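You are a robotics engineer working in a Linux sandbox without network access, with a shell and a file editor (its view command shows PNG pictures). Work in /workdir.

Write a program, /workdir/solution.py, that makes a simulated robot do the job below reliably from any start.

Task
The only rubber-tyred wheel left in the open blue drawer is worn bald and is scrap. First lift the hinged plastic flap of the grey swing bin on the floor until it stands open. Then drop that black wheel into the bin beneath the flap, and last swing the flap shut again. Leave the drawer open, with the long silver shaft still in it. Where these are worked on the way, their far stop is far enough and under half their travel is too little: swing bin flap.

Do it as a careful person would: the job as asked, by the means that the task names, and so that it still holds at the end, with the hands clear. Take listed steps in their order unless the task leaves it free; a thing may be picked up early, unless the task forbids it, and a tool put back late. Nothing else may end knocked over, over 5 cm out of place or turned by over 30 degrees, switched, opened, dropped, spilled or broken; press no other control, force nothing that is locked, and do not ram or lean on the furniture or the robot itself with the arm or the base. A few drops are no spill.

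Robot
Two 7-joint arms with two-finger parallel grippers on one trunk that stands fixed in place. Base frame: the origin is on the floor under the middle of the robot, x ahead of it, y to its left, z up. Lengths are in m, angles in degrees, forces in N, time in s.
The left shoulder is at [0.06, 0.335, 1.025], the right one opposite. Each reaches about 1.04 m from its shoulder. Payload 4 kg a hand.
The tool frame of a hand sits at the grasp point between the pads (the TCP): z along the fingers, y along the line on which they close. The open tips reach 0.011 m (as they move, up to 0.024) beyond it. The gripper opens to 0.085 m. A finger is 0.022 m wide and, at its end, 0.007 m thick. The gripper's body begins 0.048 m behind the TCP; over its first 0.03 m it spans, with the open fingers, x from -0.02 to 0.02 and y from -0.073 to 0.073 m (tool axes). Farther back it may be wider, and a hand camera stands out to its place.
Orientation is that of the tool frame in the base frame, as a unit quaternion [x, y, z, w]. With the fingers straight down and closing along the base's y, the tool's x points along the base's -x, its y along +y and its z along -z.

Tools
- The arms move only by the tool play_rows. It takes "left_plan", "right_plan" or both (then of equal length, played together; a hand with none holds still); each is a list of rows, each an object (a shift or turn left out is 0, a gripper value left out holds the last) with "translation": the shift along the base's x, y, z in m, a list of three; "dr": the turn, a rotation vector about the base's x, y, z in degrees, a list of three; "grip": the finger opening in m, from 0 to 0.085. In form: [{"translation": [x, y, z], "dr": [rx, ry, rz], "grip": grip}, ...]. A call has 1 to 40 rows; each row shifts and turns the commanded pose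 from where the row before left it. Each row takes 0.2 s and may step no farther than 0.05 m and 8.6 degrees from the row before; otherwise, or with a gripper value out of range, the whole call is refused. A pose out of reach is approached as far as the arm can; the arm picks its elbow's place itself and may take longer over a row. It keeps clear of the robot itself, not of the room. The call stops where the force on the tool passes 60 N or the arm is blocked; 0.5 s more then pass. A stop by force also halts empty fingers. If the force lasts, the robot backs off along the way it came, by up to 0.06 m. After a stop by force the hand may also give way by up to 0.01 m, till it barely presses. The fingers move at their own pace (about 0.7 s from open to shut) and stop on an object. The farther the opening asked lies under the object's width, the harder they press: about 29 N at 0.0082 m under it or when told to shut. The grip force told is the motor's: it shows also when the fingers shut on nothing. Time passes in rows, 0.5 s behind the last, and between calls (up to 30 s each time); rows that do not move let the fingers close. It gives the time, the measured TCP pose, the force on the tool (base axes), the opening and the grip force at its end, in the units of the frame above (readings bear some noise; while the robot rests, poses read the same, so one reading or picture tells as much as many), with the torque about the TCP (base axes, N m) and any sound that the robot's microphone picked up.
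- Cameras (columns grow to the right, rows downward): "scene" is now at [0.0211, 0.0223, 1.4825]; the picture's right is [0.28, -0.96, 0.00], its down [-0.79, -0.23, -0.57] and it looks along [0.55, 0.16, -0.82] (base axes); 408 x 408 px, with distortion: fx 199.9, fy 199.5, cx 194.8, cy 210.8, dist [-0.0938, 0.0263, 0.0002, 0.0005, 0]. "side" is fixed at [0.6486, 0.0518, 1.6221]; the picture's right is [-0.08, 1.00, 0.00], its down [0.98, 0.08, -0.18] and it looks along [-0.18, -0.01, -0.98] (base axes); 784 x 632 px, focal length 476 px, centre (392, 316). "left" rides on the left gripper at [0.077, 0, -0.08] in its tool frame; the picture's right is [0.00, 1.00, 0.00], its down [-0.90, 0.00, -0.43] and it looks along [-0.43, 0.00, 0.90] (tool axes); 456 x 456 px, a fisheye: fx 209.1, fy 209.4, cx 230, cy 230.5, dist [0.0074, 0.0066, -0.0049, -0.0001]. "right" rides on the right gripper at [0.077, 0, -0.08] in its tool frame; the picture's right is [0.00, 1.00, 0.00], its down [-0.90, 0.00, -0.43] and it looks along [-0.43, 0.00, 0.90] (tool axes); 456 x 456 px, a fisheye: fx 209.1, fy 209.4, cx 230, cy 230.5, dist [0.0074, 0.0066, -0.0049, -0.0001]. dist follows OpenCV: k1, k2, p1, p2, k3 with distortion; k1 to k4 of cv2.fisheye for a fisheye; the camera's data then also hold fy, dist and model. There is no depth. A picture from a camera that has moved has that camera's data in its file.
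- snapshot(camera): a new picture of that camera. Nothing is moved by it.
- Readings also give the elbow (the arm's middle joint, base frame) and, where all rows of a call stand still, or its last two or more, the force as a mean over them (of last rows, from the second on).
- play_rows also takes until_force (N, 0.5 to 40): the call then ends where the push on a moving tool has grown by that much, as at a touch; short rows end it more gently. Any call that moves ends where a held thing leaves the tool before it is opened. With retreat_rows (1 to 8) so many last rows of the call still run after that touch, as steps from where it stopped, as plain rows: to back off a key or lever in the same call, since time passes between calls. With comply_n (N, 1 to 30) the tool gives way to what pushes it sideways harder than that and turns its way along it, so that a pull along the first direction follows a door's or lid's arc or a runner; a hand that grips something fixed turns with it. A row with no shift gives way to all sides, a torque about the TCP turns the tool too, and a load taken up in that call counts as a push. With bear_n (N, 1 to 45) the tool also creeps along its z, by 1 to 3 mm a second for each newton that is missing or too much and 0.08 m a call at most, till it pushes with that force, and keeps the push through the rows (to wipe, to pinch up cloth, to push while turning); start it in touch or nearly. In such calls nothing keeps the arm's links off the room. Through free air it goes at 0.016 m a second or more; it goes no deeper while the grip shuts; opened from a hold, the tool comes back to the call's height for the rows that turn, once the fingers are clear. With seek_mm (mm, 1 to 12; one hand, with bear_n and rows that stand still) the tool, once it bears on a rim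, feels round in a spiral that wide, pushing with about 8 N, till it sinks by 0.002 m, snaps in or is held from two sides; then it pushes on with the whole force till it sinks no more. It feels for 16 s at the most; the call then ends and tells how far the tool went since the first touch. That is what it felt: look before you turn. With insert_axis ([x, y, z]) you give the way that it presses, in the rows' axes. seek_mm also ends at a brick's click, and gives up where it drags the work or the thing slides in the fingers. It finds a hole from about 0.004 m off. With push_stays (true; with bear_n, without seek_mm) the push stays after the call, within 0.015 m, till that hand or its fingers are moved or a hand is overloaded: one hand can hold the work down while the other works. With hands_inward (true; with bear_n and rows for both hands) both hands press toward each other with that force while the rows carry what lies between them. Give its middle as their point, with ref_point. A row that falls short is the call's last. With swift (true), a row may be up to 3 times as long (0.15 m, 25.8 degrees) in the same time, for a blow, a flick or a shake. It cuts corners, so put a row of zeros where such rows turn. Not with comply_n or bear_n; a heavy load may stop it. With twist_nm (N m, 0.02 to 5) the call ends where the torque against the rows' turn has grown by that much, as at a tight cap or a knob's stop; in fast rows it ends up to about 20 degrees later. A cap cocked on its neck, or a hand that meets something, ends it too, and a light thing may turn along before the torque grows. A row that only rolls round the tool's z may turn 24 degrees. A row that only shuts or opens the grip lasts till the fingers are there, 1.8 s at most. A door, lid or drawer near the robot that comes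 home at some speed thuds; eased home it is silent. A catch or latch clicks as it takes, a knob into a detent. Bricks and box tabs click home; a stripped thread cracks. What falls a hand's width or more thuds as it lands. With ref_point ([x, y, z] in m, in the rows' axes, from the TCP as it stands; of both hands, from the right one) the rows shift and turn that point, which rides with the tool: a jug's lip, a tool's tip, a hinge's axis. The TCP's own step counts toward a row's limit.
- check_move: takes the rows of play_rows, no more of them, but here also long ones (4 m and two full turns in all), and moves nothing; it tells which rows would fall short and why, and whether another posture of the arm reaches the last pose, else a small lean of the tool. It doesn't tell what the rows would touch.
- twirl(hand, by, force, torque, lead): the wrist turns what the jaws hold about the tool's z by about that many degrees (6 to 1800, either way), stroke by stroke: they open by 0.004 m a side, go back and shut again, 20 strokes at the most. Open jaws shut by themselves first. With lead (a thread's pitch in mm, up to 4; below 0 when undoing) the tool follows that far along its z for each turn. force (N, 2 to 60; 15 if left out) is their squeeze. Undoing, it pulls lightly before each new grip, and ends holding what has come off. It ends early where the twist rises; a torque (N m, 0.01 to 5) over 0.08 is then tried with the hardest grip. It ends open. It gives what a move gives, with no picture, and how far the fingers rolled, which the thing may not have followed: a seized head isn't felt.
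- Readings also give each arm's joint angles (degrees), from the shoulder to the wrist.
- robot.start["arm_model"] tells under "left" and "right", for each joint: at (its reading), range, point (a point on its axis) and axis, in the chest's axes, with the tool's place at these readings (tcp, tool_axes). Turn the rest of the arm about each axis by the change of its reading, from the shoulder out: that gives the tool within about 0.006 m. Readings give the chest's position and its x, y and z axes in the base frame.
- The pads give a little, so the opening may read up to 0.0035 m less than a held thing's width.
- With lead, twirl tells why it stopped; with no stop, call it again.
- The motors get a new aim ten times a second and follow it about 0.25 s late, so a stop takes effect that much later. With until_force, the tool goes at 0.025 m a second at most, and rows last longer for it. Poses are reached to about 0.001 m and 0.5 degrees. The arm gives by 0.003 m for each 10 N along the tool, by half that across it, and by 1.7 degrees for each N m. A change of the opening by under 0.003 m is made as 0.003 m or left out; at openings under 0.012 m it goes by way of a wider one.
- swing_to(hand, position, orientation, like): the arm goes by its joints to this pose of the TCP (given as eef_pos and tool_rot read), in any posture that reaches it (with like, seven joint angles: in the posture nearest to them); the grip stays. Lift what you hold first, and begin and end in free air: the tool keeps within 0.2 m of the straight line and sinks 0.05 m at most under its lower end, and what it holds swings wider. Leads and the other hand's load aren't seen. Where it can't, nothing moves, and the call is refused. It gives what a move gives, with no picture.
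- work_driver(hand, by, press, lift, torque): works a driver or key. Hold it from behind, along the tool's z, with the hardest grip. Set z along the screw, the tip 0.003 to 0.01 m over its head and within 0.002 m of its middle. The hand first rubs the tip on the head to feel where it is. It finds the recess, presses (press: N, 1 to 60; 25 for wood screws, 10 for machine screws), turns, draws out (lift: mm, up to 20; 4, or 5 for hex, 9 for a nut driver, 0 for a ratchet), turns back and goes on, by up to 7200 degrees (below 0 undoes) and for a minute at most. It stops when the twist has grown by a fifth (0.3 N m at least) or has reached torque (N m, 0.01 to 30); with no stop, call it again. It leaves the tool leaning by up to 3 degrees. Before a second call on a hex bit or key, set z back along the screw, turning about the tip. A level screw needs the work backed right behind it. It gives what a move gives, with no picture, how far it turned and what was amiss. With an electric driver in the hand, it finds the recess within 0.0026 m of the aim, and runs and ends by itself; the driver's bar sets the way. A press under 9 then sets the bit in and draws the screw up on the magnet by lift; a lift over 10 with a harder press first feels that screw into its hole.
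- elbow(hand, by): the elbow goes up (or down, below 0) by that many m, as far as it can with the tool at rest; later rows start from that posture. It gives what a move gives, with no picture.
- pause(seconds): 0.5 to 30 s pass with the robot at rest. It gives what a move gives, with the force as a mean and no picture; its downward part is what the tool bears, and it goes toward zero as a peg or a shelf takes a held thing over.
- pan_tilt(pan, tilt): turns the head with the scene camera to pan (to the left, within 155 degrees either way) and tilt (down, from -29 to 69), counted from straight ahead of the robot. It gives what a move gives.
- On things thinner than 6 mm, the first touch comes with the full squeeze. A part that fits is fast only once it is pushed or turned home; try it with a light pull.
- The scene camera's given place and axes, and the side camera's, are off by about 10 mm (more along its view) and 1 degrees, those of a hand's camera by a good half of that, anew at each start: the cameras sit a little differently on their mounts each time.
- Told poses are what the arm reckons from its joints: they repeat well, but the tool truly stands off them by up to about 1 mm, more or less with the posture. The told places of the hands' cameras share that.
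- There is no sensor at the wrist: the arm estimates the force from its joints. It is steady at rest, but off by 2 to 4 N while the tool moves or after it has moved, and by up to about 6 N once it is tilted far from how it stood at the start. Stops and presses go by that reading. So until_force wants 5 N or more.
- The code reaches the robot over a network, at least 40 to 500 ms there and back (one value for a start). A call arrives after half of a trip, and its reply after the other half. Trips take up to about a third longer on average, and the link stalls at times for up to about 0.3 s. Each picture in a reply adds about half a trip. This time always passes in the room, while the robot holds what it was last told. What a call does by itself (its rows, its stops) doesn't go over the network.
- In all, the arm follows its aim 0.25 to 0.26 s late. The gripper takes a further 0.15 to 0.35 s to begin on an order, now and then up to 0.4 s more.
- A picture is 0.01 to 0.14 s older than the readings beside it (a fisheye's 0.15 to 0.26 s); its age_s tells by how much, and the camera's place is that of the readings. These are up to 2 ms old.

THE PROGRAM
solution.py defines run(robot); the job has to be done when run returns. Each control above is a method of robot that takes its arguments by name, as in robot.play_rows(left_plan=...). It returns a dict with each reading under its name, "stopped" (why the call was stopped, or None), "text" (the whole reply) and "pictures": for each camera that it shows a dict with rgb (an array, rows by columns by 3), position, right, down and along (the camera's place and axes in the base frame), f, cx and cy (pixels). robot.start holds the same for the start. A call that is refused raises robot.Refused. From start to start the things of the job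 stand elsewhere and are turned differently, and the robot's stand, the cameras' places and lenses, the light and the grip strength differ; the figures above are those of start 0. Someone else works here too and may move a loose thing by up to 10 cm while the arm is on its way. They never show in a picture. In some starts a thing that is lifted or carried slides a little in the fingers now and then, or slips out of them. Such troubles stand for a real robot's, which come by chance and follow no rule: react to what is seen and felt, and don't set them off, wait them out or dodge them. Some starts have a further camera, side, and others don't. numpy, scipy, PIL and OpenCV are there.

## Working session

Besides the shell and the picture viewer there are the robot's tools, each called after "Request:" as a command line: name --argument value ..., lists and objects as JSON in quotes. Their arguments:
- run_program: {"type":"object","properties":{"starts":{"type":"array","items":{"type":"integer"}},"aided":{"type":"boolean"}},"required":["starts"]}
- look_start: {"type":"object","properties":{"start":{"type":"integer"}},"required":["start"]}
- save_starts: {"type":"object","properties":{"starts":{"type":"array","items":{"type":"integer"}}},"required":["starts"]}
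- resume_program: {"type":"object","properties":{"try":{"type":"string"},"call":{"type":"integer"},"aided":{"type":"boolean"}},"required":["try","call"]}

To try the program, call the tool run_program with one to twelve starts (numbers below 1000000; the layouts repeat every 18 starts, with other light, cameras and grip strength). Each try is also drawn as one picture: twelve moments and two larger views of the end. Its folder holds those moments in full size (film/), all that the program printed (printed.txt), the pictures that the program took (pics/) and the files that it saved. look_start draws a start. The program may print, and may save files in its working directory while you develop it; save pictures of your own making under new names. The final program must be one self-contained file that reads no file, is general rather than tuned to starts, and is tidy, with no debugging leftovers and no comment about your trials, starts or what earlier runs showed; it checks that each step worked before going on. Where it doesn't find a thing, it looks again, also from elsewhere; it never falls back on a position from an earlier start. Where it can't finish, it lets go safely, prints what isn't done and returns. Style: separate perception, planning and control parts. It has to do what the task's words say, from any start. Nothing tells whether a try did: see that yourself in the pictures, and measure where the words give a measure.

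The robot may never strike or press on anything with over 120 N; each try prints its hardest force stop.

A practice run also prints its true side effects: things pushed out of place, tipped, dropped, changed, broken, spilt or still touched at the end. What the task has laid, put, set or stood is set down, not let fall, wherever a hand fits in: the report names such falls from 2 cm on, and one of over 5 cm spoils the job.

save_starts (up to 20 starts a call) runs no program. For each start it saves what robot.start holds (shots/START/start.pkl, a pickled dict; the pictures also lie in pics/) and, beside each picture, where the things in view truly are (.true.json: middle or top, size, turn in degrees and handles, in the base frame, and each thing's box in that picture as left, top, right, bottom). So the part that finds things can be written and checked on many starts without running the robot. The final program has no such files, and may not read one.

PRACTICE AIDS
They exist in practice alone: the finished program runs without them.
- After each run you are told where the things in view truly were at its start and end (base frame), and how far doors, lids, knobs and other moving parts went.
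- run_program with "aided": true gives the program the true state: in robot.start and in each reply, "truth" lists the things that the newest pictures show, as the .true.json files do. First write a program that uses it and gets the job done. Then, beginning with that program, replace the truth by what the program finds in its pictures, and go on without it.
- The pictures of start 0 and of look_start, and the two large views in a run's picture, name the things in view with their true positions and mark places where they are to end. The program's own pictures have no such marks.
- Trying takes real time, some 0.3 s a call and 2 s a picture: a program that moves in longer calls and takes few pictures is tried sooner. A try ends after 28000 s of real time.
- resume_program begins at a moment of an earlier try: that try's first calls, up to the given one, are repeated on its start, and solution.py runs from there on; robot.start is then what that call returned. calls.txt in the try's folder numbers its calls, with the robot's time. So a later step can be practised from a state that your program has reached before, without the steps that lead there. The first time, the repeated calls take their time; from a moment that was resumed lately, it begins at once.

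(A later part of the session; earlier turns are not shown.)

View /workdir/my/all_side.png

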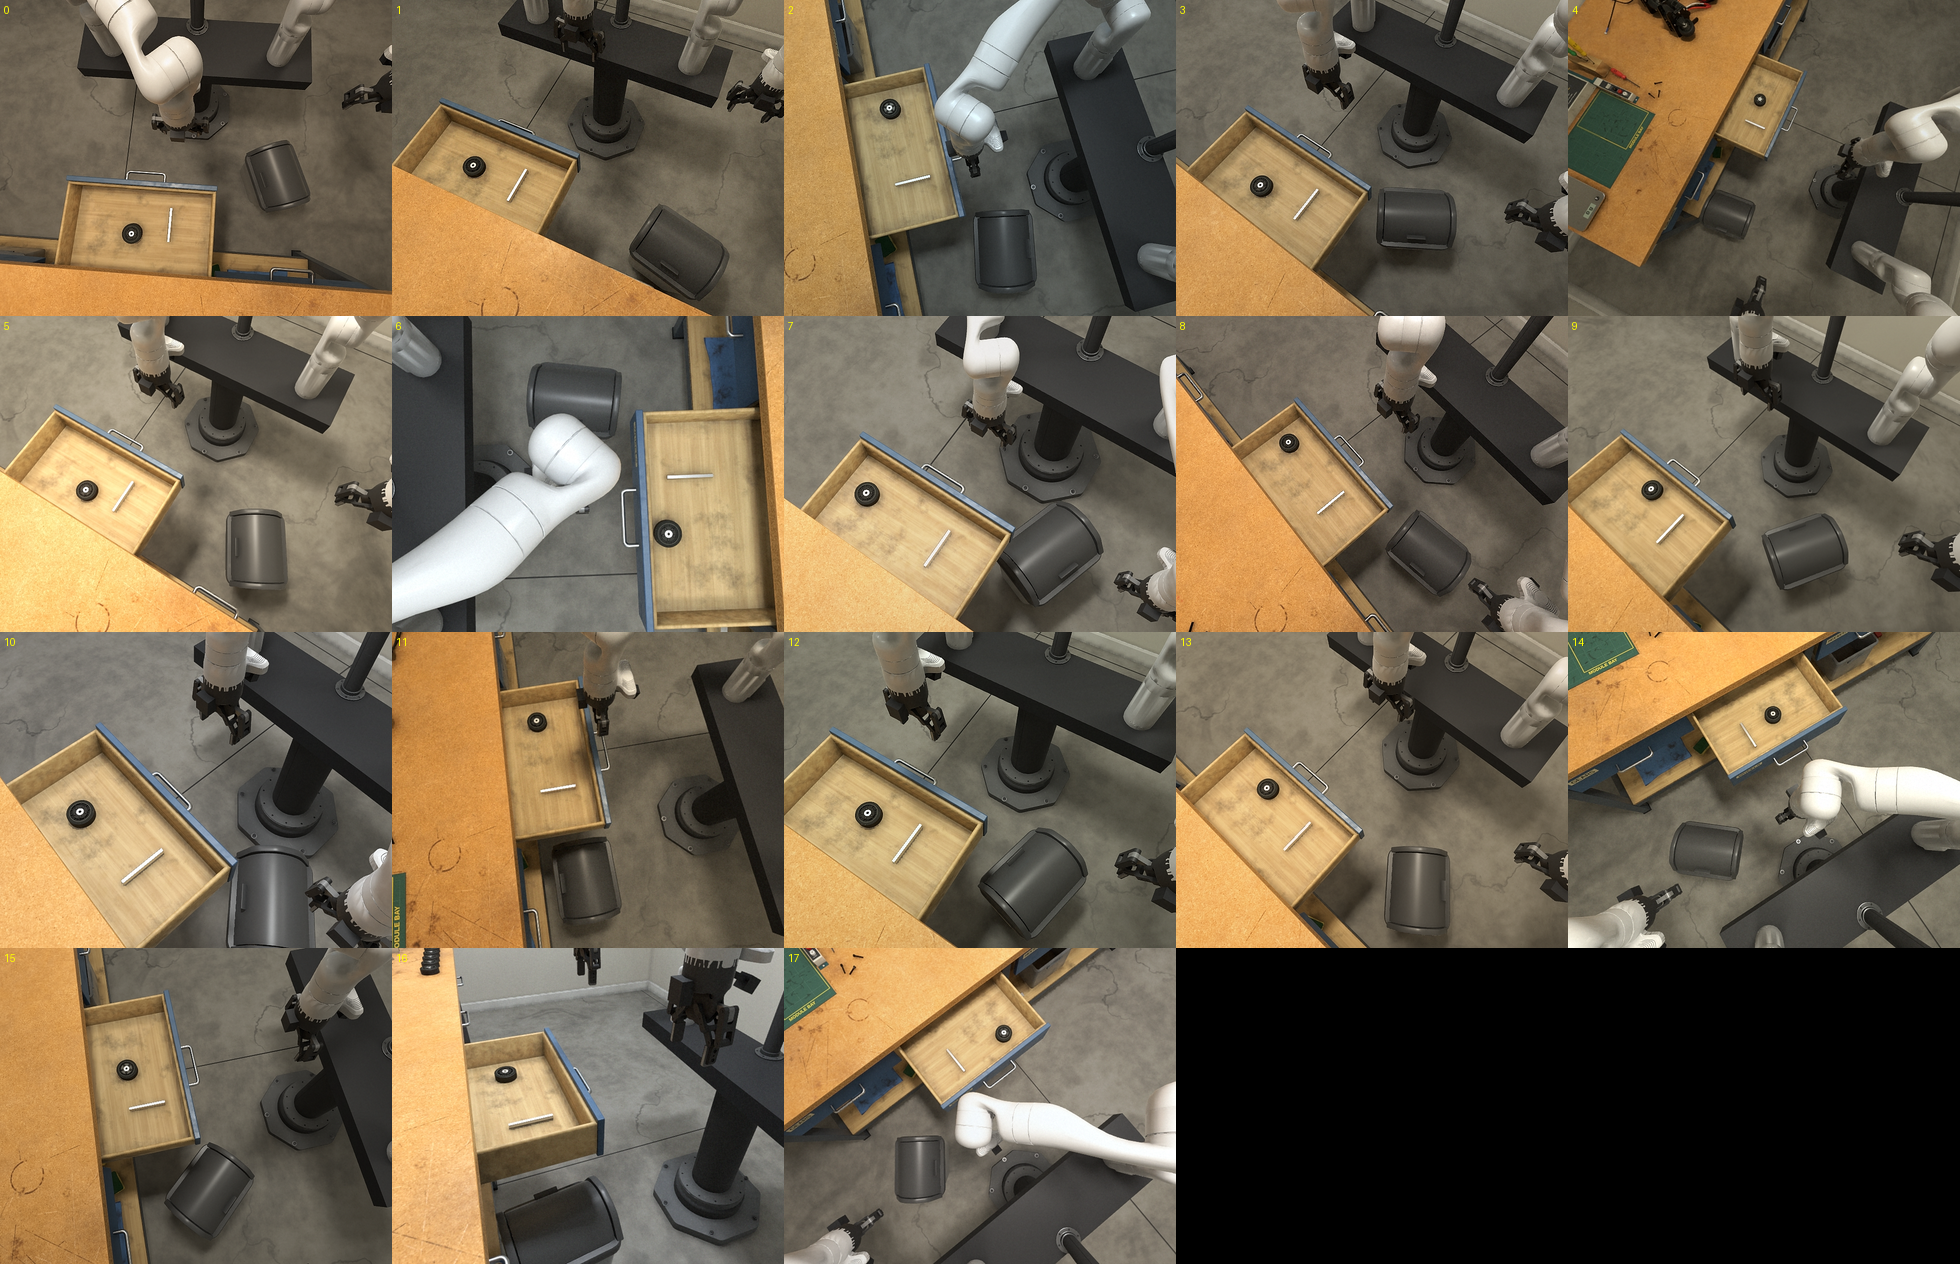

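View /workdir/my/all_scene.png

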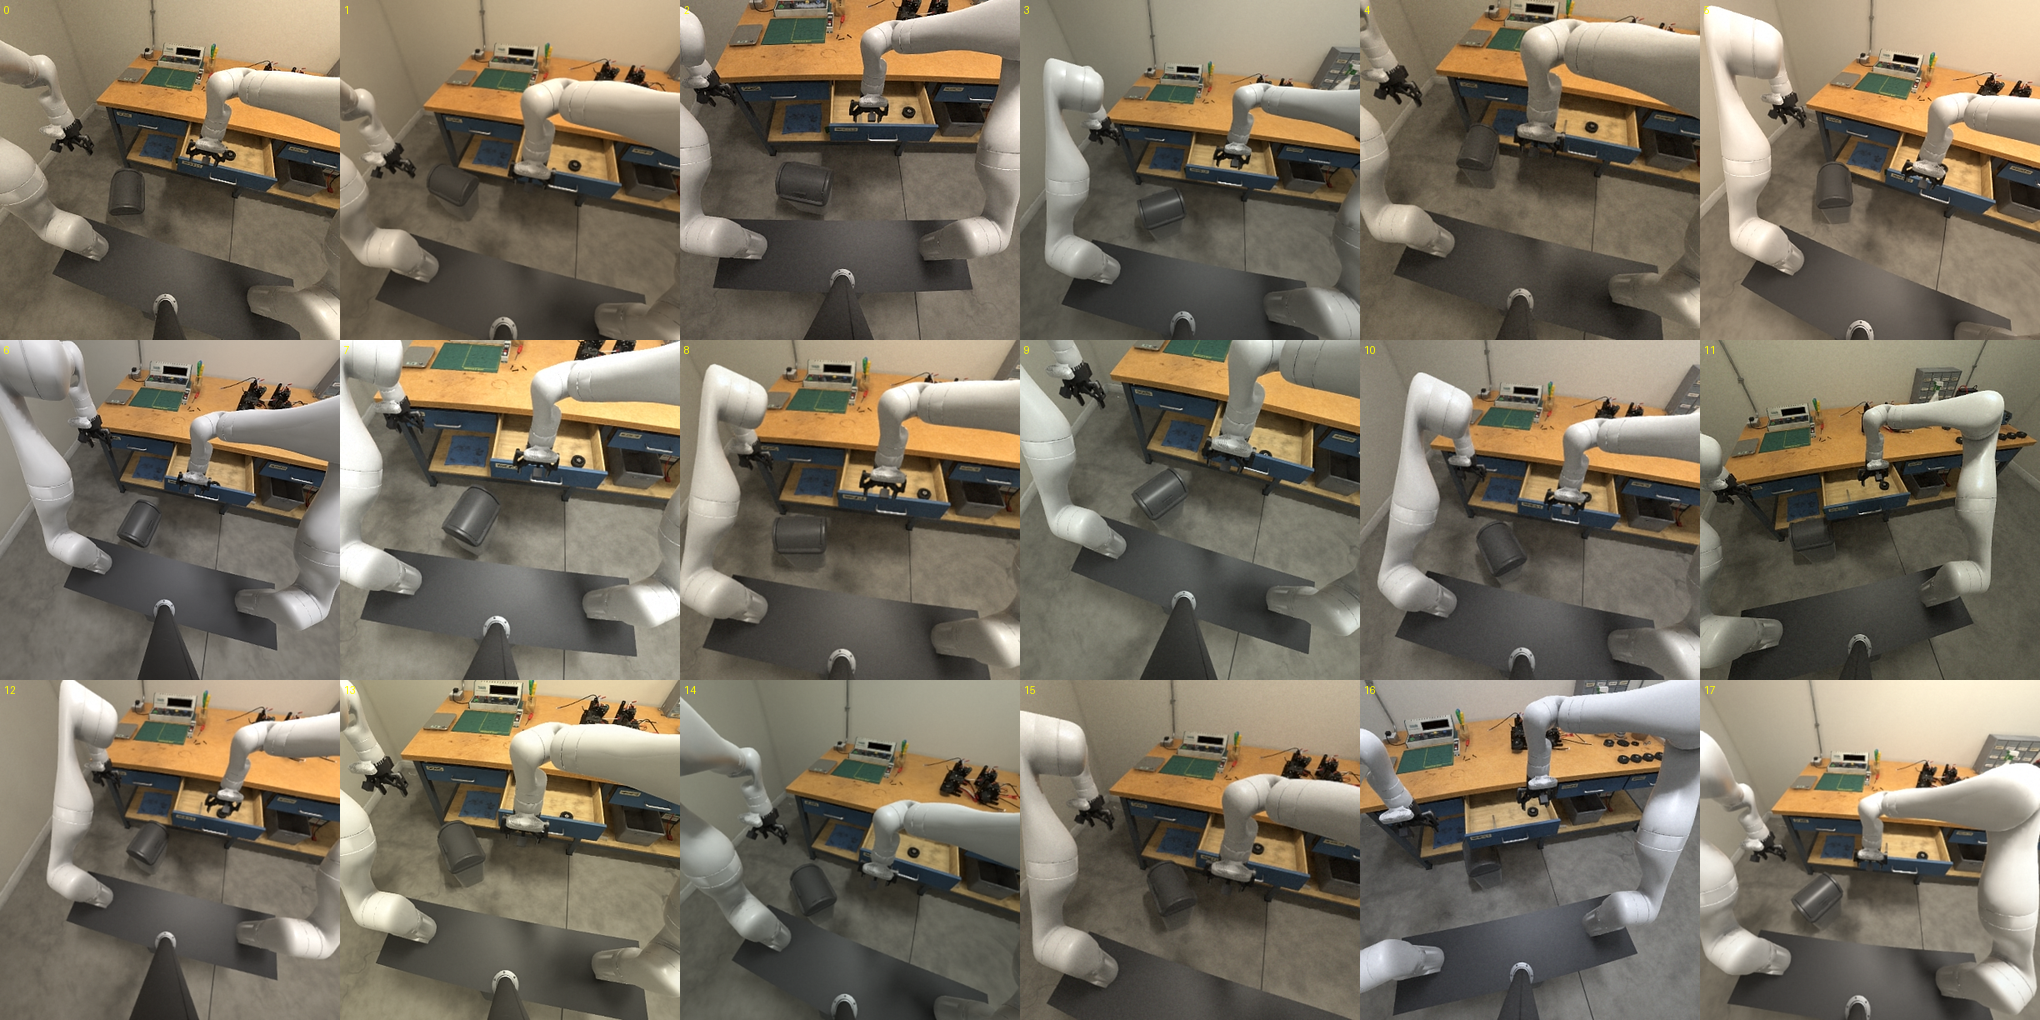

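```bash
cd /workdir; python3 -c "
import pickle,json,glob,numpy as np
from PIL import Image, ImageDraw
W=Image.new('RGB',(1500,1000))
for k,i in enumerate([16,10,12,7,2,3]):
    s=pickle.load(open(f'shots/{i}/start.pkl','rb'))
    d=json.load(open(f'shots/{i}/pics/000_side.true.json'))
    b=[t for t in d['things'] if t['name']=='swing bin'][0]['box']
    cx,cy=(b[0]+b[2])/2,(b[1]+b[3])/2
    r=max(b[2]-b[0],b[3]-b[1])/2+10
    a=s['pictures']['side']['rgb'].astype(float)
    a=(255*np.clip(a/200,0,1)**0.7).astype(np.uint8)
    im=Image.fromarray(a).crop((cx-r,cy-r,cx+r,cy+r)).resize((500,500),Image.LANCZOS)
    ImageDraw.Draw(im).text((4,4),str(i),fill=(255,255,0))
    W.paste(im,((k%3)*500,(k//3)*500))
W.save('my/binzoom.png')
"
```

```text
(no output)
```

View /workdir/my/binzoom.png

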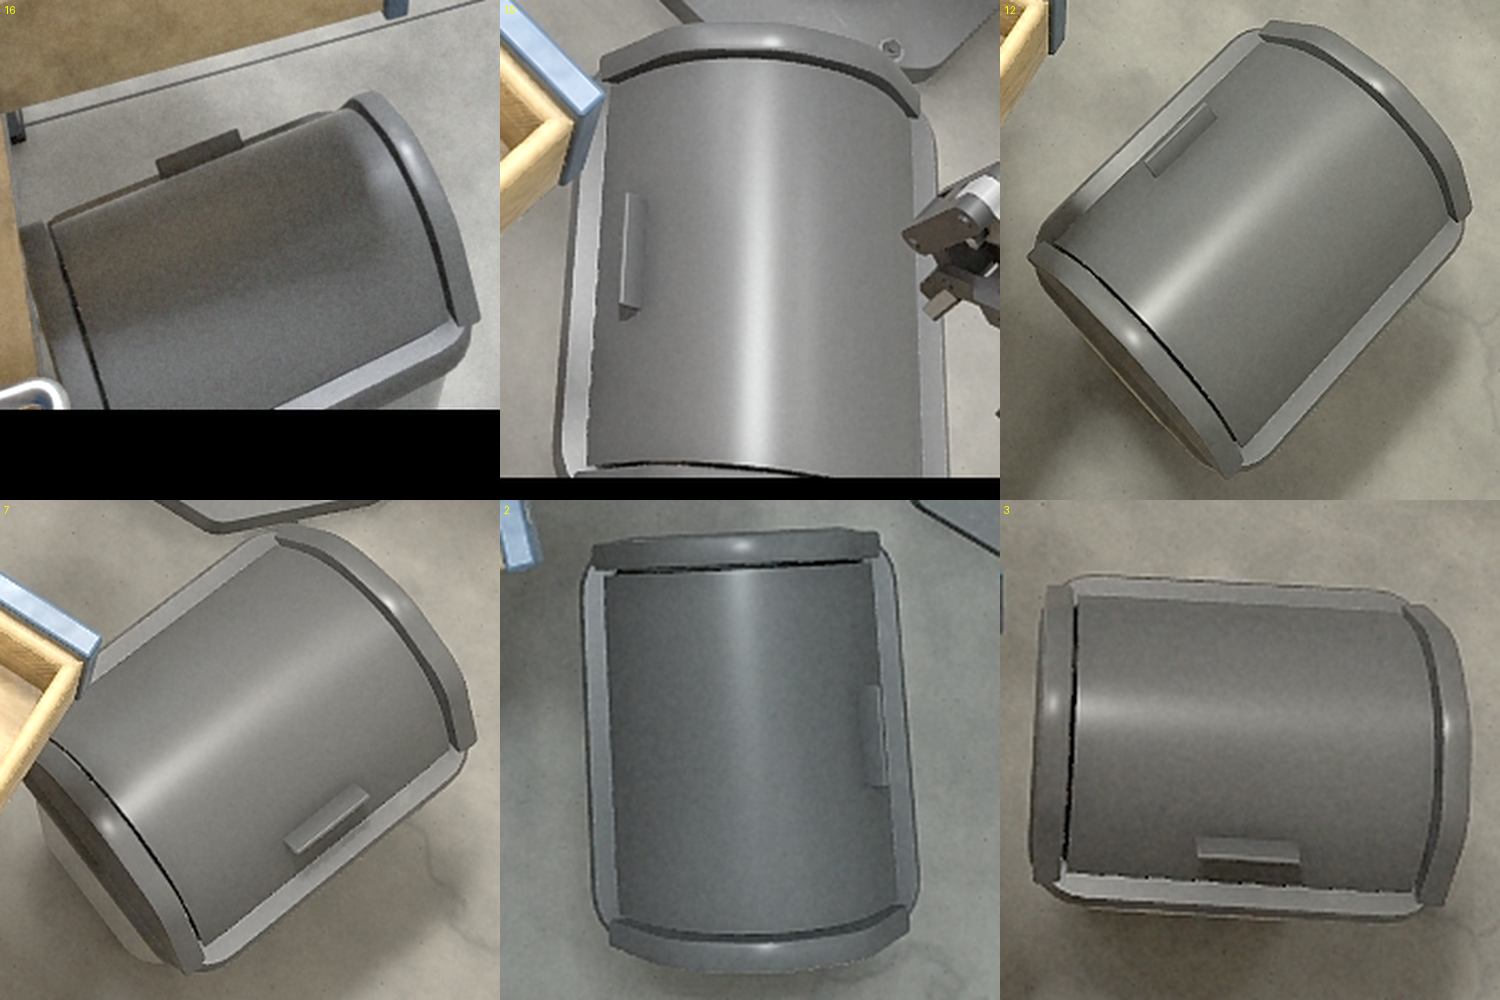

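```bash
cd /workdir; cat > util.txt <<'EOF'
import numpy as np, pickle, time
from scipy.spatial.transform import Rotation as Rot
def unit(v):
    v=np.asarray(v,float); return v/np.linalg.norm(v)
def frame(z,y):
    z=unit(z); y=np.asarray(y,float); y=unit(y-z*(y@z)); return np.column_stack([np.cross(y,z),y,z])
def cam_pose_to_tool(cpos,target,right):
    al=unit(np.asarray(target)-cpos); r=np.asarray(right,float); r=unit(r-al*(r@al)); d=np.cross(al,r)
    C=np.column_stack([r,d,al]); Ct=np.column_stack([[0,1,0],unit([-.903,0,-.43]),unit([-.43,0,.903])])
    R=C@Ct.T
    return cpos-R@np.array([.077,0,-.08]),R
class B:
    def __init__(s,robot):
        s.r=robot; s.last=robot.start; s.shots=[]
    def call(s,name,**k):
        o=getattr(s.r,name)(**k); s.last={**s.last,**o}; return o
    def pose(s,h):
        return np.array(s.last[h+'_eef_pos']),Rot.from_quat(s.last[h+'_tool_rot']).as_matrix()
    def swing(s,h,p,R,**k):
        try:
            o=s.call('swing_to',hand=h,position=list(map(float,p)),orientation=list(map(float,Rot.from_matrix(R).as_quat())),**k)
            return o
        except s.r.Refused as e:
            print('refused',e)
    def line(s,h,p,R,grip=None,step=.04,**k):
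        p0,R0=s.pose(h); dv=Rot.from_matrix(R@R0.T).as_rotvec(degrees=True); d=np.asarray(p)-p0
        n=int(max(1,np.ceil(np.linalg.norm(d)/step),np.ceil(np.linalg.norm(dv)/8)))
        row={'translation':list(map(float,d/n)),'dr':list(map(float,dv/n))}
        if grip is not None: row['grip']=grip
        while n>0:
            o=s.call('play_rows',**{h+'_plan':[row]*min(n,40)},**k); n-=40
            if o['stopped']: print('stopped',o['stopped']); break
        return o
    def snap(s,c):
        o=s.call('snapshot',camera=c); p=dict(o['pictures'][c]); p['truth']=o.get('truth'); p['cam']=c
        p['pose']={k:v for k,v in s.last.items() if k.startswith(('left_','right_'))}
        s.shots.append(p); pickle.dump(s.shots,open('shots.pkl','wb')); return o
def truth(o):
    t=o['truth']; t=t['things'] if isinstance(t,dict) else t
    return {x['name']:x for x in t}
EOF
cat util.txt > solution.py; cat >> solution.py <<'EOF'
def run(robot):
    b=B(robot); T=truth(robot.start); print([m for m in dir(robot) if not m.startswith('_')])
    f=T['swing bin flap']; c=np.array(f['pivot']); X=unit(f['axis']); Z=np.array([0,0,1.]); Y=np.cross(Z,X)
    o=b.line('right',b.pose('right')[0]+[0,-.25,0],b.pose('right')[1]); print(o.keys(), o['pictures'].keys()); print(o['text'])
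    h=np.array(f['handles'][0])
    views=[(c+Z*.35,c,Y),(c+Z*.22,c,Y),(h+Z*.2,h,Y),(h+Z*.14-X*.14,h,Y),(h+Z*.06-X*.24,h,Y),(h+Z*.15-Y*.15,h,-X),(c+Z*.15-X*.3,c,Y)]
    for cp,t,r in views:
        p,R=cam_pose_to_tool(cp,t,r); print(p,R[:,2])
        b.line('left',b.pose('left')[0]*[1,1,0]+[0,0,.72],b.pose('left')[1])
        b.line('left',p*[1,1,0]+[0,0,.72],R)
        o=b.line('left',p,R); print(o['text'])
        o=b.snap('left')
    print(o['text'])
    w=np.array(T['bald wheel']['centre'])
    for dz in (.25,.15):
        p,R=cam_pose_to_tool(w+Z*dz+[-.07,0,0],w,[0,1,0]); o=b.line('right',p,R); print(o['text']); b.snap('right')
EOF
```

```text
(no output)
```

Request:
run_program --starts '[0]' --aided true

```text
start 0: the program ran to its end; ended at 46 s after 33 calls; force stops 0; side effects: none; picture: runs/002_start0/film.png
truly, at the start (base frame, m): swing bin flap middle [0.492, 0.445, 0.456], turned to 0.0 degrees (shut 0.0, open -62.0); bald wheel middle [0.779, -0.178, 0.702], turned 75.0 degrees; swing bin middle [0.491, 0.447, 0.249], turned 20.0 degrees; hex shaft middle [0.74, -0.045, 0.695], turned -90.0 degrees; wheel drawer middle [0.805, -0.145, 0.71], slid to 0.3 (shut 0.0, open 0.4)
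truly, at the end (base frame, m): swing bin flap middle [0.492, 0.445, 0.456], turned to 0.0 degrees (shut 0.0, open -62.0); bald wheel middle [0.779, -0.178, 0.702], turned 75.0 degrees; swing bin middle [0.491, 0.447, 0.249], turned 20.0 degrees; wheel drawer middle [0.805, -0.145, 0.71], slid to 0.3 (shut 0.0, open 0.4); hex shaft middle [0.74, -0.045, 0.695], turned -90.0 degrees
truly, parts that move: swing bin flap turns from 0 (shut) to -62 (open) degrees: 0 at the start, 0 to 0 on the way, 0 at the end; wheel drawer slides from 0 (shut) to 400 (open) mm: 300 at the start, 300 to 300 on the way, 300 at the end
at its end (1 is at the shoulder); short by 0.03 m and 7.0 degrees)
right_eef_pos: [0.4593, -0.2563, 0.9613]
right_tool_rot: [0.0, 1.0, 0.0, 0.0]
right_wrist_force: [1.3, 1.3, 0.9]
right_wrist_torque: [-0.12, 0.17, -0.1]
right_opening: 0.0851
right_gripper_force: 0.1
right_joint angles: [4.7, 18.6, -7.4, 100.7, 2.7, 60.9, 167.0]
right_elbow: [0.1941, -0.324, 1.4239]
left joints allow a turn about the tool's z of: [350.0, 0.0]
chest position: [0.0, 0.0001, 1.0247]
chest axes: [[1.0, 0.0, 0.0], [0.0, 1.0, 0.0], [0.0, 0.0, 1.0]]
head pan, tilt: [16.1, 55.3]
taken
t: 42.0
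left_eef_pos: [0.3897, 0.3566, 0.717]
left_tool_rot: [-0.412, 0.868, 0.093, 0.262]
left_wrist_force: [0.5, 1.2, 1.5]
left_wrist_torque: [-0.35, 0.23, 0.02]
left_opening: 0.0851
left_gripper_force: 0.1
left_joint angles: [-21.8, 89.6, -70.8, 145.0, -68.4, -110.6, -174.9]
left_elbow: [0.4469, 0.4958, 1.0329]
right_eef_pos: [0.7206, -0.1903, 0.8755]
right_tool_rot: [0.0, 0.997, 0.001, -0.071]
right_wrist_force: [0.9, 0.1, 0.4]
right_wrist_torque: [-0.09, 0.21, -0.03]
right_opening: 0.0851
right_gripper_force: 0.0
right_joint angles: [11.0, 77.3, -4.7, 1.1, 2.9, 109.6, 168.3]
right_elbow: [0.4638, -0.257, 1.1182]
right hand out of reach, approached as far as the arm can: row 8 (row 8: joint 4 at its end (1 is at the shoulder); short by 0.017 m and 1.0 degrees)
right joints allow a turn about the tool's z of: [340.0, 0.0]
chest position: [0.0, 0.0001, 1.0247]
chest axes: [[1.0, 0.0, 0.0], [0.0, 1.0, 0.0], [0.0, 0.0, 1.0]]
head pan, tilt: [16.1, 55.3]
t: 45.6
left_eef_pos: [0.3897, 0.3566, 0.717]
left_tool_rot: [-0.412, 0.868, 0.093, 0.262]
left_wrist_force: [0.6, 1.2, 1.5]
left_wrist_torque: [-0.35, 0.22, 0.04]
left_opening: 0.0851
left_gripper_force: 0.2
left_joint angles: [-21.8, 89.6, -70.8, 145.0, -68.4, -110.6, -174.9]
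left_elbow: [0.447, 0.496, 1.0341]
right_eef_pos: [0.7612, -0.1822, 0.806]
right_tool_rot: [0.0, 1.0, -0.002, -0.021]
right_wrist_force: [1.2, -0.1, -1.1]
right_wrist_torque: [-0.19, 0.07, 0.14]
right_opening: 0.0851
right_gripper_force: 0.0
right_joint angles: [11.8, 82.2, 13.5, 1.2, -13.7, 99.0, 168.4]
right_elbow: [0.4689, -0.25, 1.0801]
right hand out of reach, approached as far as the arm can: row 3 (row 3: joint 4 at its end (1 is at the shoulder); short by 0.012 m and 0.0 degrees)
right joints allow a turn about the tool's z of: [340.0, 0.0]
chest position: [0.0, 0.0001, 1.0247]
chest axes: [[1.0, 0.0, 0.0], [0.0, 1.0, 0.0], [0.0, 0.0, 1.0]]
head pan, tilt: [16.1, 55.3]
```

```bash
cd /workdir; ls runs/002_start0 runs/002_start0/pics | head -80; head -c 2500 runs/002_start0/printed.txt; cat runs/002_start0/calls.txt | cut -c1-200 | head -12; grep -n "reach\|stopp" runs/002_start0/printed.txt | cut -c1-250
```

```text
runs/002_start0:
calls.txt
film
film.png
pics
printed.txt
shots.pkl
solution.py

runs/002_start0/pics:
000_left.json
000_left.png
000_right.json
000_right.png
000_scene.json
000_scene.png
000_side.json
000_side.png
006_left.json
006_left.png
010_left.json
010_left.png
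015_left.json
015_left.png
020_left.json
020_left.png
025_left.json
025_left.png
030_left.json
030_left.png
035_left.json
035_left.png
037_right.json
037_right.png
040_right.json
040_right.png
['Refused', 'start']
dict_keys(['stopped', 'text', 't', 'left_eef_pos', 'left_tool_rot', 'left_wrist_force', 'left_wrist_torque', 'left_opening', 'left_gripper_force', 'left_joint angles', 'left_elbow', 'right_eef_pos', 'right_tool_rot', 'right_wrist_force', 'right_wrist_torque', 'right_opening', 'right_gripper_force', 'right_joint angles', 'right_elbow', "right joints allow a turn about the tool's z of", 'chest position', 'chest axes', 'head pan, tilt', 'truth', 'pictures']) dict_keys([])
t: 2.1
left_eef_pos: [0.3607, 0.4847, 0.9825]
left_tool_rot: [0.0, 1.0, 0.001, 0.001]
left_wrist_force: [0.8, 0.6, -0.3]
left_wrist_torque: [-0.12, 0.15, 0.01]
left_opening: 0.0851
left_gripper_force: 0.0
left_joint angles: [-2.0, 8.5, 29.3, 110.8, -4.7, 61.8, -146.8]
left_elbow: [0.125, 0.3379, 1.4408]
right_eef_pos: [0.459, -0.2573, 0.9616]
right_tool_rot: [0.0, 1.0, 0.002, 0.0]
right_wrist_force: [0.2, -0.2, 0.0]
right_wrist_torque: [0.07, 0.21, -0.05]
right_opening: 0.0851
right_gripper_force: 0.1
right_joint angles: [4.4, 18.5, -7.4, 100.9, 2.5, 60.8, 167.4]
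right_elbow: [0.1931, -0.3249, 1.424]
right joints allow a turn about the tool's z of: [360.0, -10.0]
chest position: [0.0, 0.0001, 1.0247]
chest axes: [[1.0, 0.0, 0.0], [0.0, 1.0, 0.0], [0.0, 0.0, 1.0]]
head pan, tilt: [16.1, 55.3]
[0.52391779 0.45925662 0.72866627] [-0.40291056 -0.15001989 -0.90286052]
t: 6.9
left_eef_pos: [0.5237, 0.4598, 0.7289]
left_tool_rot: [-0.174, 0.96, -0.042, -0.214]
left_wrist_force: [1.0, -1.8, 1.4]
left_wrist_torque: [0.1, -0.21, -0.15]
left_opening: 0.0851
left_gripper_force: 0.1
left_joint angles: [-4.4, 65.1, 26.9, 68.5, -24.4, 77.8, -167.1]
left_elbow: [0.441, 0.3651, 1.2]
right_eef_pos: [0.4593, -0.2563, 0.9612]
right_tool_rot: [0.0, 1.0, 0.0, -0.001]
right_wrist_force: [0.3, 0.2, -0.4]
right_wrist_torque: [0.02, 0.0, 0.04]
right_opening: 0.0851
right_gripper_force: 0.1
right_joint angles: [4.7, 18.6, -7.3, 100.7, 2.7, 60.9, 167.0]
right_elbow: [0.1942, -0.3239, 1.4241]
left joints allow a turn about the tool's z of: [360.0, -20.0]
chest position: [0.0, 0.0001, 1.0247]
chest axes: [[1.0, 0.0, 0.0], [0.0, 1.0, 0.0], [0.0, 0.0, 1.0]]
head pan, tilt: [16.1, 55.3]
[0.52391779 0.45925662 0.59866627] [-0.40291056 -0.15001989 -0.90286052]
t: 10.3
left_eef_pos: [0.524, 0.4585, 0.5989]
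left_tool_rot: [-0.175, 0.959, -0.04, -0.218]
left_wrist_force: [1.4, 0.0, 1.9]
left_wrist_torque: [-0.06, -0.1, 0.0]
left_opening: 0.0851
left_gripper_force: 0.0
left_joint angles: [-5.5, 79.0, 25.1, 621 2.1 s play_rows
2 4.1 s play_rows
3 6.1 s play_rows
4 6.9 s play_rows
5 7.0 s snapshot
6 8.0 s play_rows
7 8.8 s play_rows
8 10.3 s play_rows
9 10.4 s snapshot
10 11.9 s play_rows
11 13.2 s play_rows
12 14.9 s play_rows
2:dict_keys(['stopped', 'text', 't', 'left_eef_pos', 'left_tool_rot', 'left_wrist_force', 'left_wrist_torque', 'left_opening', 'left_gripper_force', 'left_joint angles', 'left_elbow', 'right_eef_pos', 'right_tool_rot', 'right_wrist_force', 'right_wri
122:left hand out of reach, approached as far as the arm can: row 5 (row 5: the arm would meet the robot's body; short by 0.009 m and 1.0 degrees)
167:left hand out of reach, approached as far as the arm can: row 1 (row 1: joint 4, 7 at its end (1 is at the shoulder); short by 0.03 m and 7.0 degrees)
198:right hand out of reach, approached as far as the arm can: row 8 (row 8: joint 4 at its end (1 is at the shoulder); short by 0.017 m and 1.0 degrees)
220:right hand out of reach, approached as far as the arm can: row 3 (row 3: joint 4 at its end (1 is at the shoulder); short by 0.012 m and 0.0 degrees)
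```

View /workdir/runs/002_start0/film.png

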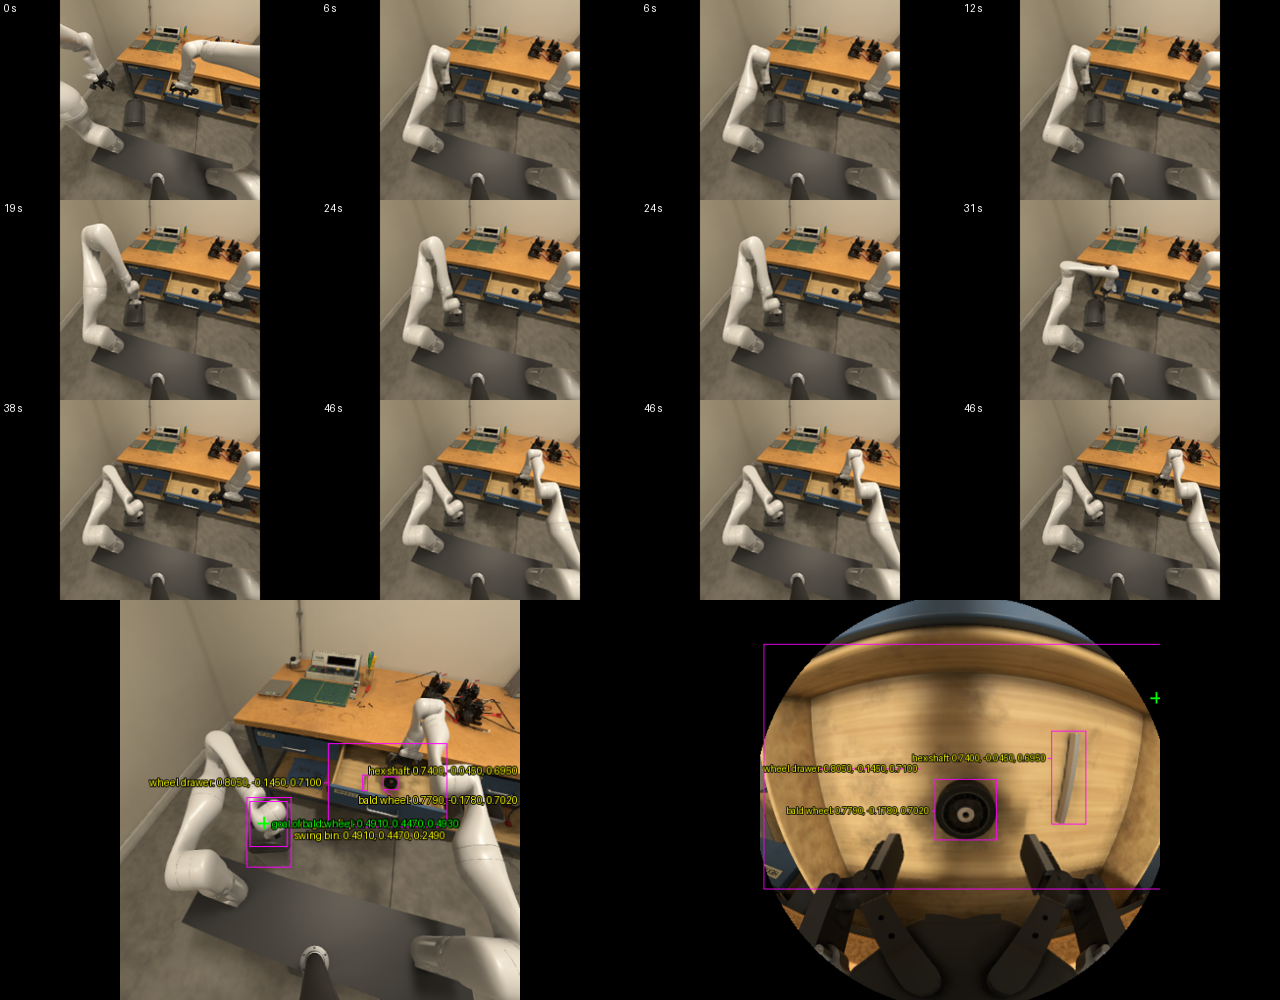

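```bash
cd /workdir; python3 -c "
import pickle,numpy as np
from PIL import Image, ImageDraw
S=pickle.load(open('runs/002_start0/shots.pkl','rb'))
W=Image.new('RGB',(1800,1200))
for k,p in enumerate([S[i] for i in (0,1,2,3,4,5)]):
    im=Image.fromarray(p['rgb']).resize((600,600),Image.LANCZOS)
    W.paste(im,((k%3)*600,(k//3)*600))
W.save('my/close.png')
"
```

```text
(no output)
```

View /workdir/my/close.png

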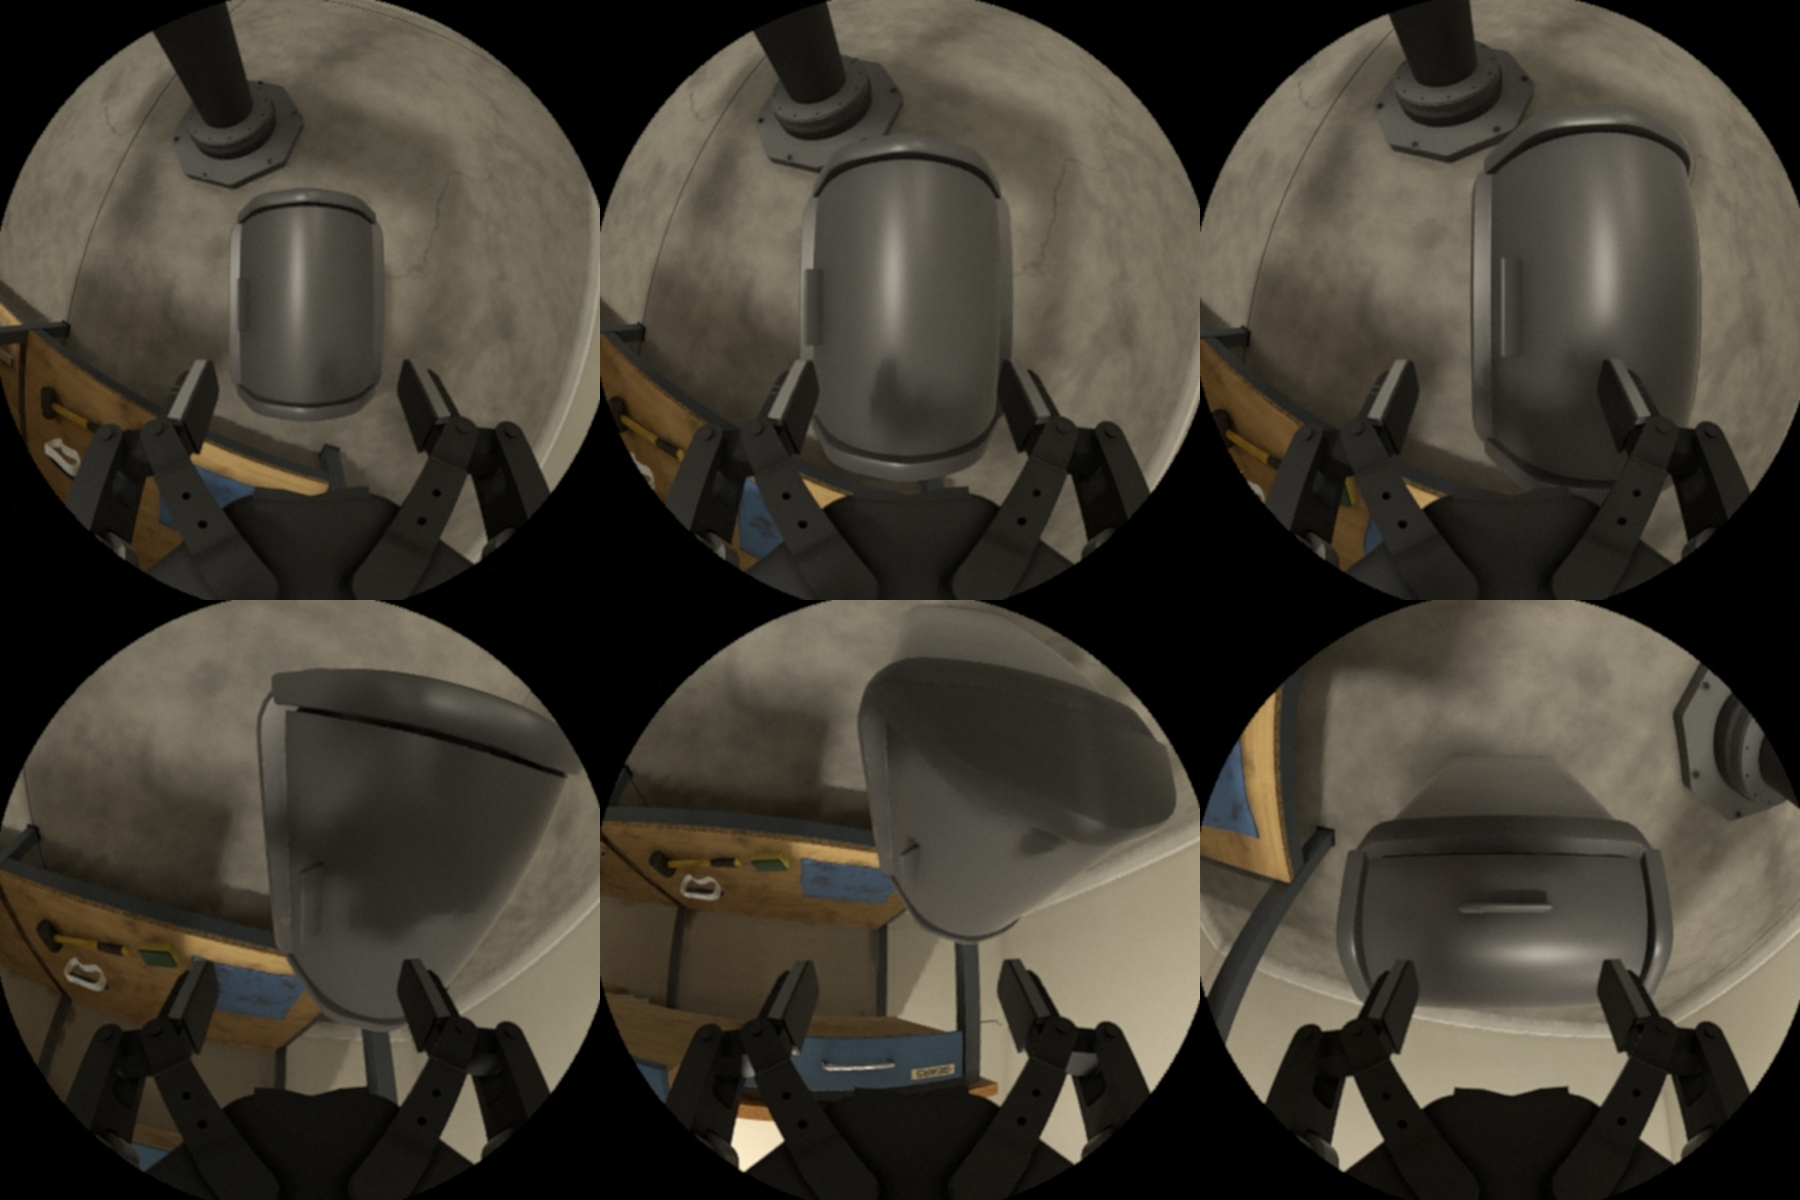

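```bash
cd /workdir; cat > dev.py <<'EOF'
import pickle,json,glob,numpy as np,cv2
from PIL import Image, ImageDraw
def unit(v):
    v=np.asarray(v,float); return v/np.linalg.norm(v)
def axes(p): return np.column_stack([p['right'],p['down'],p['along']])
def project(p,P):
    Q=(np.asarray(P,float)-p['position'])@axes(p)
    x,y,z=Q[...,0],Q[...,1],Q[...,2]
    m=p.get('model')
    if m=='fisheye':
        r=np.hypot(x,y); t=np.arctan2(r,z); k=p['dist']; t2=t*t
        s=t*(1+t2*(k[0]+t2*(k[1]+t2*(k[2]+t2*k[3]))))/np.maximum(r,1e-9); a,b=x*s,y*s
    else:
        a,b=x/z,y/z
        if m=='radial':
            k1,k2,p1,p2,k3=p['dist']; r2=a*a+b*b; s=1+r2*(k1+r2*(k2+r2*k3))
            a,b=a*s+2*p1*a*b+p2*(r2+2*a*a),b*s+p1*(r2+2*b*b)+2*p2*a*b
    return np.stack([p['cx']+p['f']*a,p['cy']+p.get('fy',p['f'])*b],-1)
def ray(p,uv):
    uv=np.asarray(uv,float); a=(uv[...,0]-p['cx'])/p['f']; b=(uv[...,1]-p['cy'])/p.get('fy',p['f'])
    if p.get('model')=='fisheye':
        rd=np.hypot(a,b); t=rd.copy(); k=p['dist']
        for _ in range(8):
            t2=t*t; t=rd/(1+t2*(k[0]+t2*(k[1]+t2*(k[2]+t2*k[3]))))
        s=np.sin(t)/np.maximum(rd,1e-9); d=np.stack([a*s,b*s,np.cos(t)],-1)
    else:
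        x,y=a,b
        if p.get('model')=='radial':
            k1,k2,p1,p2,k3=p['dist']
            for _ in range(15):
                r2=x*x+y*y; s=1+r2*(k1+r2*(k2+r2*k3)); x,y=(a-2*p1*x*y-p2*(r2+2*x*x))/s,(b-p1*(r2+2*y*y)-2*p2*x*y)/s
        d=np.stack([x,y,np.ones_like(x)],-1); d/=np.linalg.norm(d,axis=-1,keepdims=True)
    return d@axes(p).T
def tri(obs):
    A=np.zeros((3,3)); b=np.zeros(3)
    for p,uv in obs:
        d=ray(p,uv); M=np.eye(3)-np.outer(d,d); A+=M; b+=M@p['position']
    P=np.linalg.solve(A,b)
    return P,[float(np.round(np.linalg.norm(project(p,P)-uv),1)) for p,uv in obs]
def truth(i):
    T={}
    for f in glob.glob(f'/workdir/shots/{i}/pics/*.true.json'):
        for t in json.load(open(f))['things']: T[t['name']]=t
    return T
def start(i): return pickle.load(open(f'/workdir/shots/{i}/start.pkl','rb'))
def bright(a,top=160,g=.8): return (255*np.clip(a.astype(float)/top,0,1)**g).astype(np.uint8)
def crop(p,box,k,top=160,grid=10,pts=None):
    im=Image.fromarray(bright(p['rgb'],top)).crop(box); im=im.resize((im.width*k,im.height*k),Image.BICUBIC); d=ImageDraw.Draw(im)
    if grid:
        for x in range(-(-box[0]//grid)*grid,box[2],grid):
            X=(x-box[0]+.5)*k; d.line([X,0,X,6],fill=(255,255,0)); d.text((X-8,7),str(x),fill=(255,255,0))
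        for y in range(-(-box[1]//grid)*grid,box[3],grid):
            Y=(y-box[1]+.5)*k; d.line([0,Y,6,Y],fill=(255,255,0)); d.text((8,Y-5),str(y),fill=(255,255,0))
    if pts is not None:
        for u,v in project(p,pts):
            X,Y=(u-box[0]+.5)*k,(v-box[1]+.5)*k; d.ellipse([X-1,Y-1,X+1,Y+1],fill=(255,0,0))
    return im
def sheet(ims,n,name):
    w=max(i.width for i in ims); h=max(i.height for i in ims)
    W=Image.new('RGB',(w*n,h*(-(-len(ims)//n))))
    for k,i in enumerate(ims): W.paste(i,((k%n)*w,(k//n)*h))
    W.save('/workdir/my/'+name)
EOF
python3 -c "
from dev import *
S=pickle.load(open('runs/002_start0/shots.pkl','rb'))
B={1:(110,180,210,280),2:(185,185,285,285),3:(185,180,285,280),4:(185,140,285,240),5:(180,180,280,280),0:(150,180,250,280)}
sheet([crop(S[i],B[i],6,130) for i in range(6)],3,'tab.png')
"
```

```text
(no output)
```

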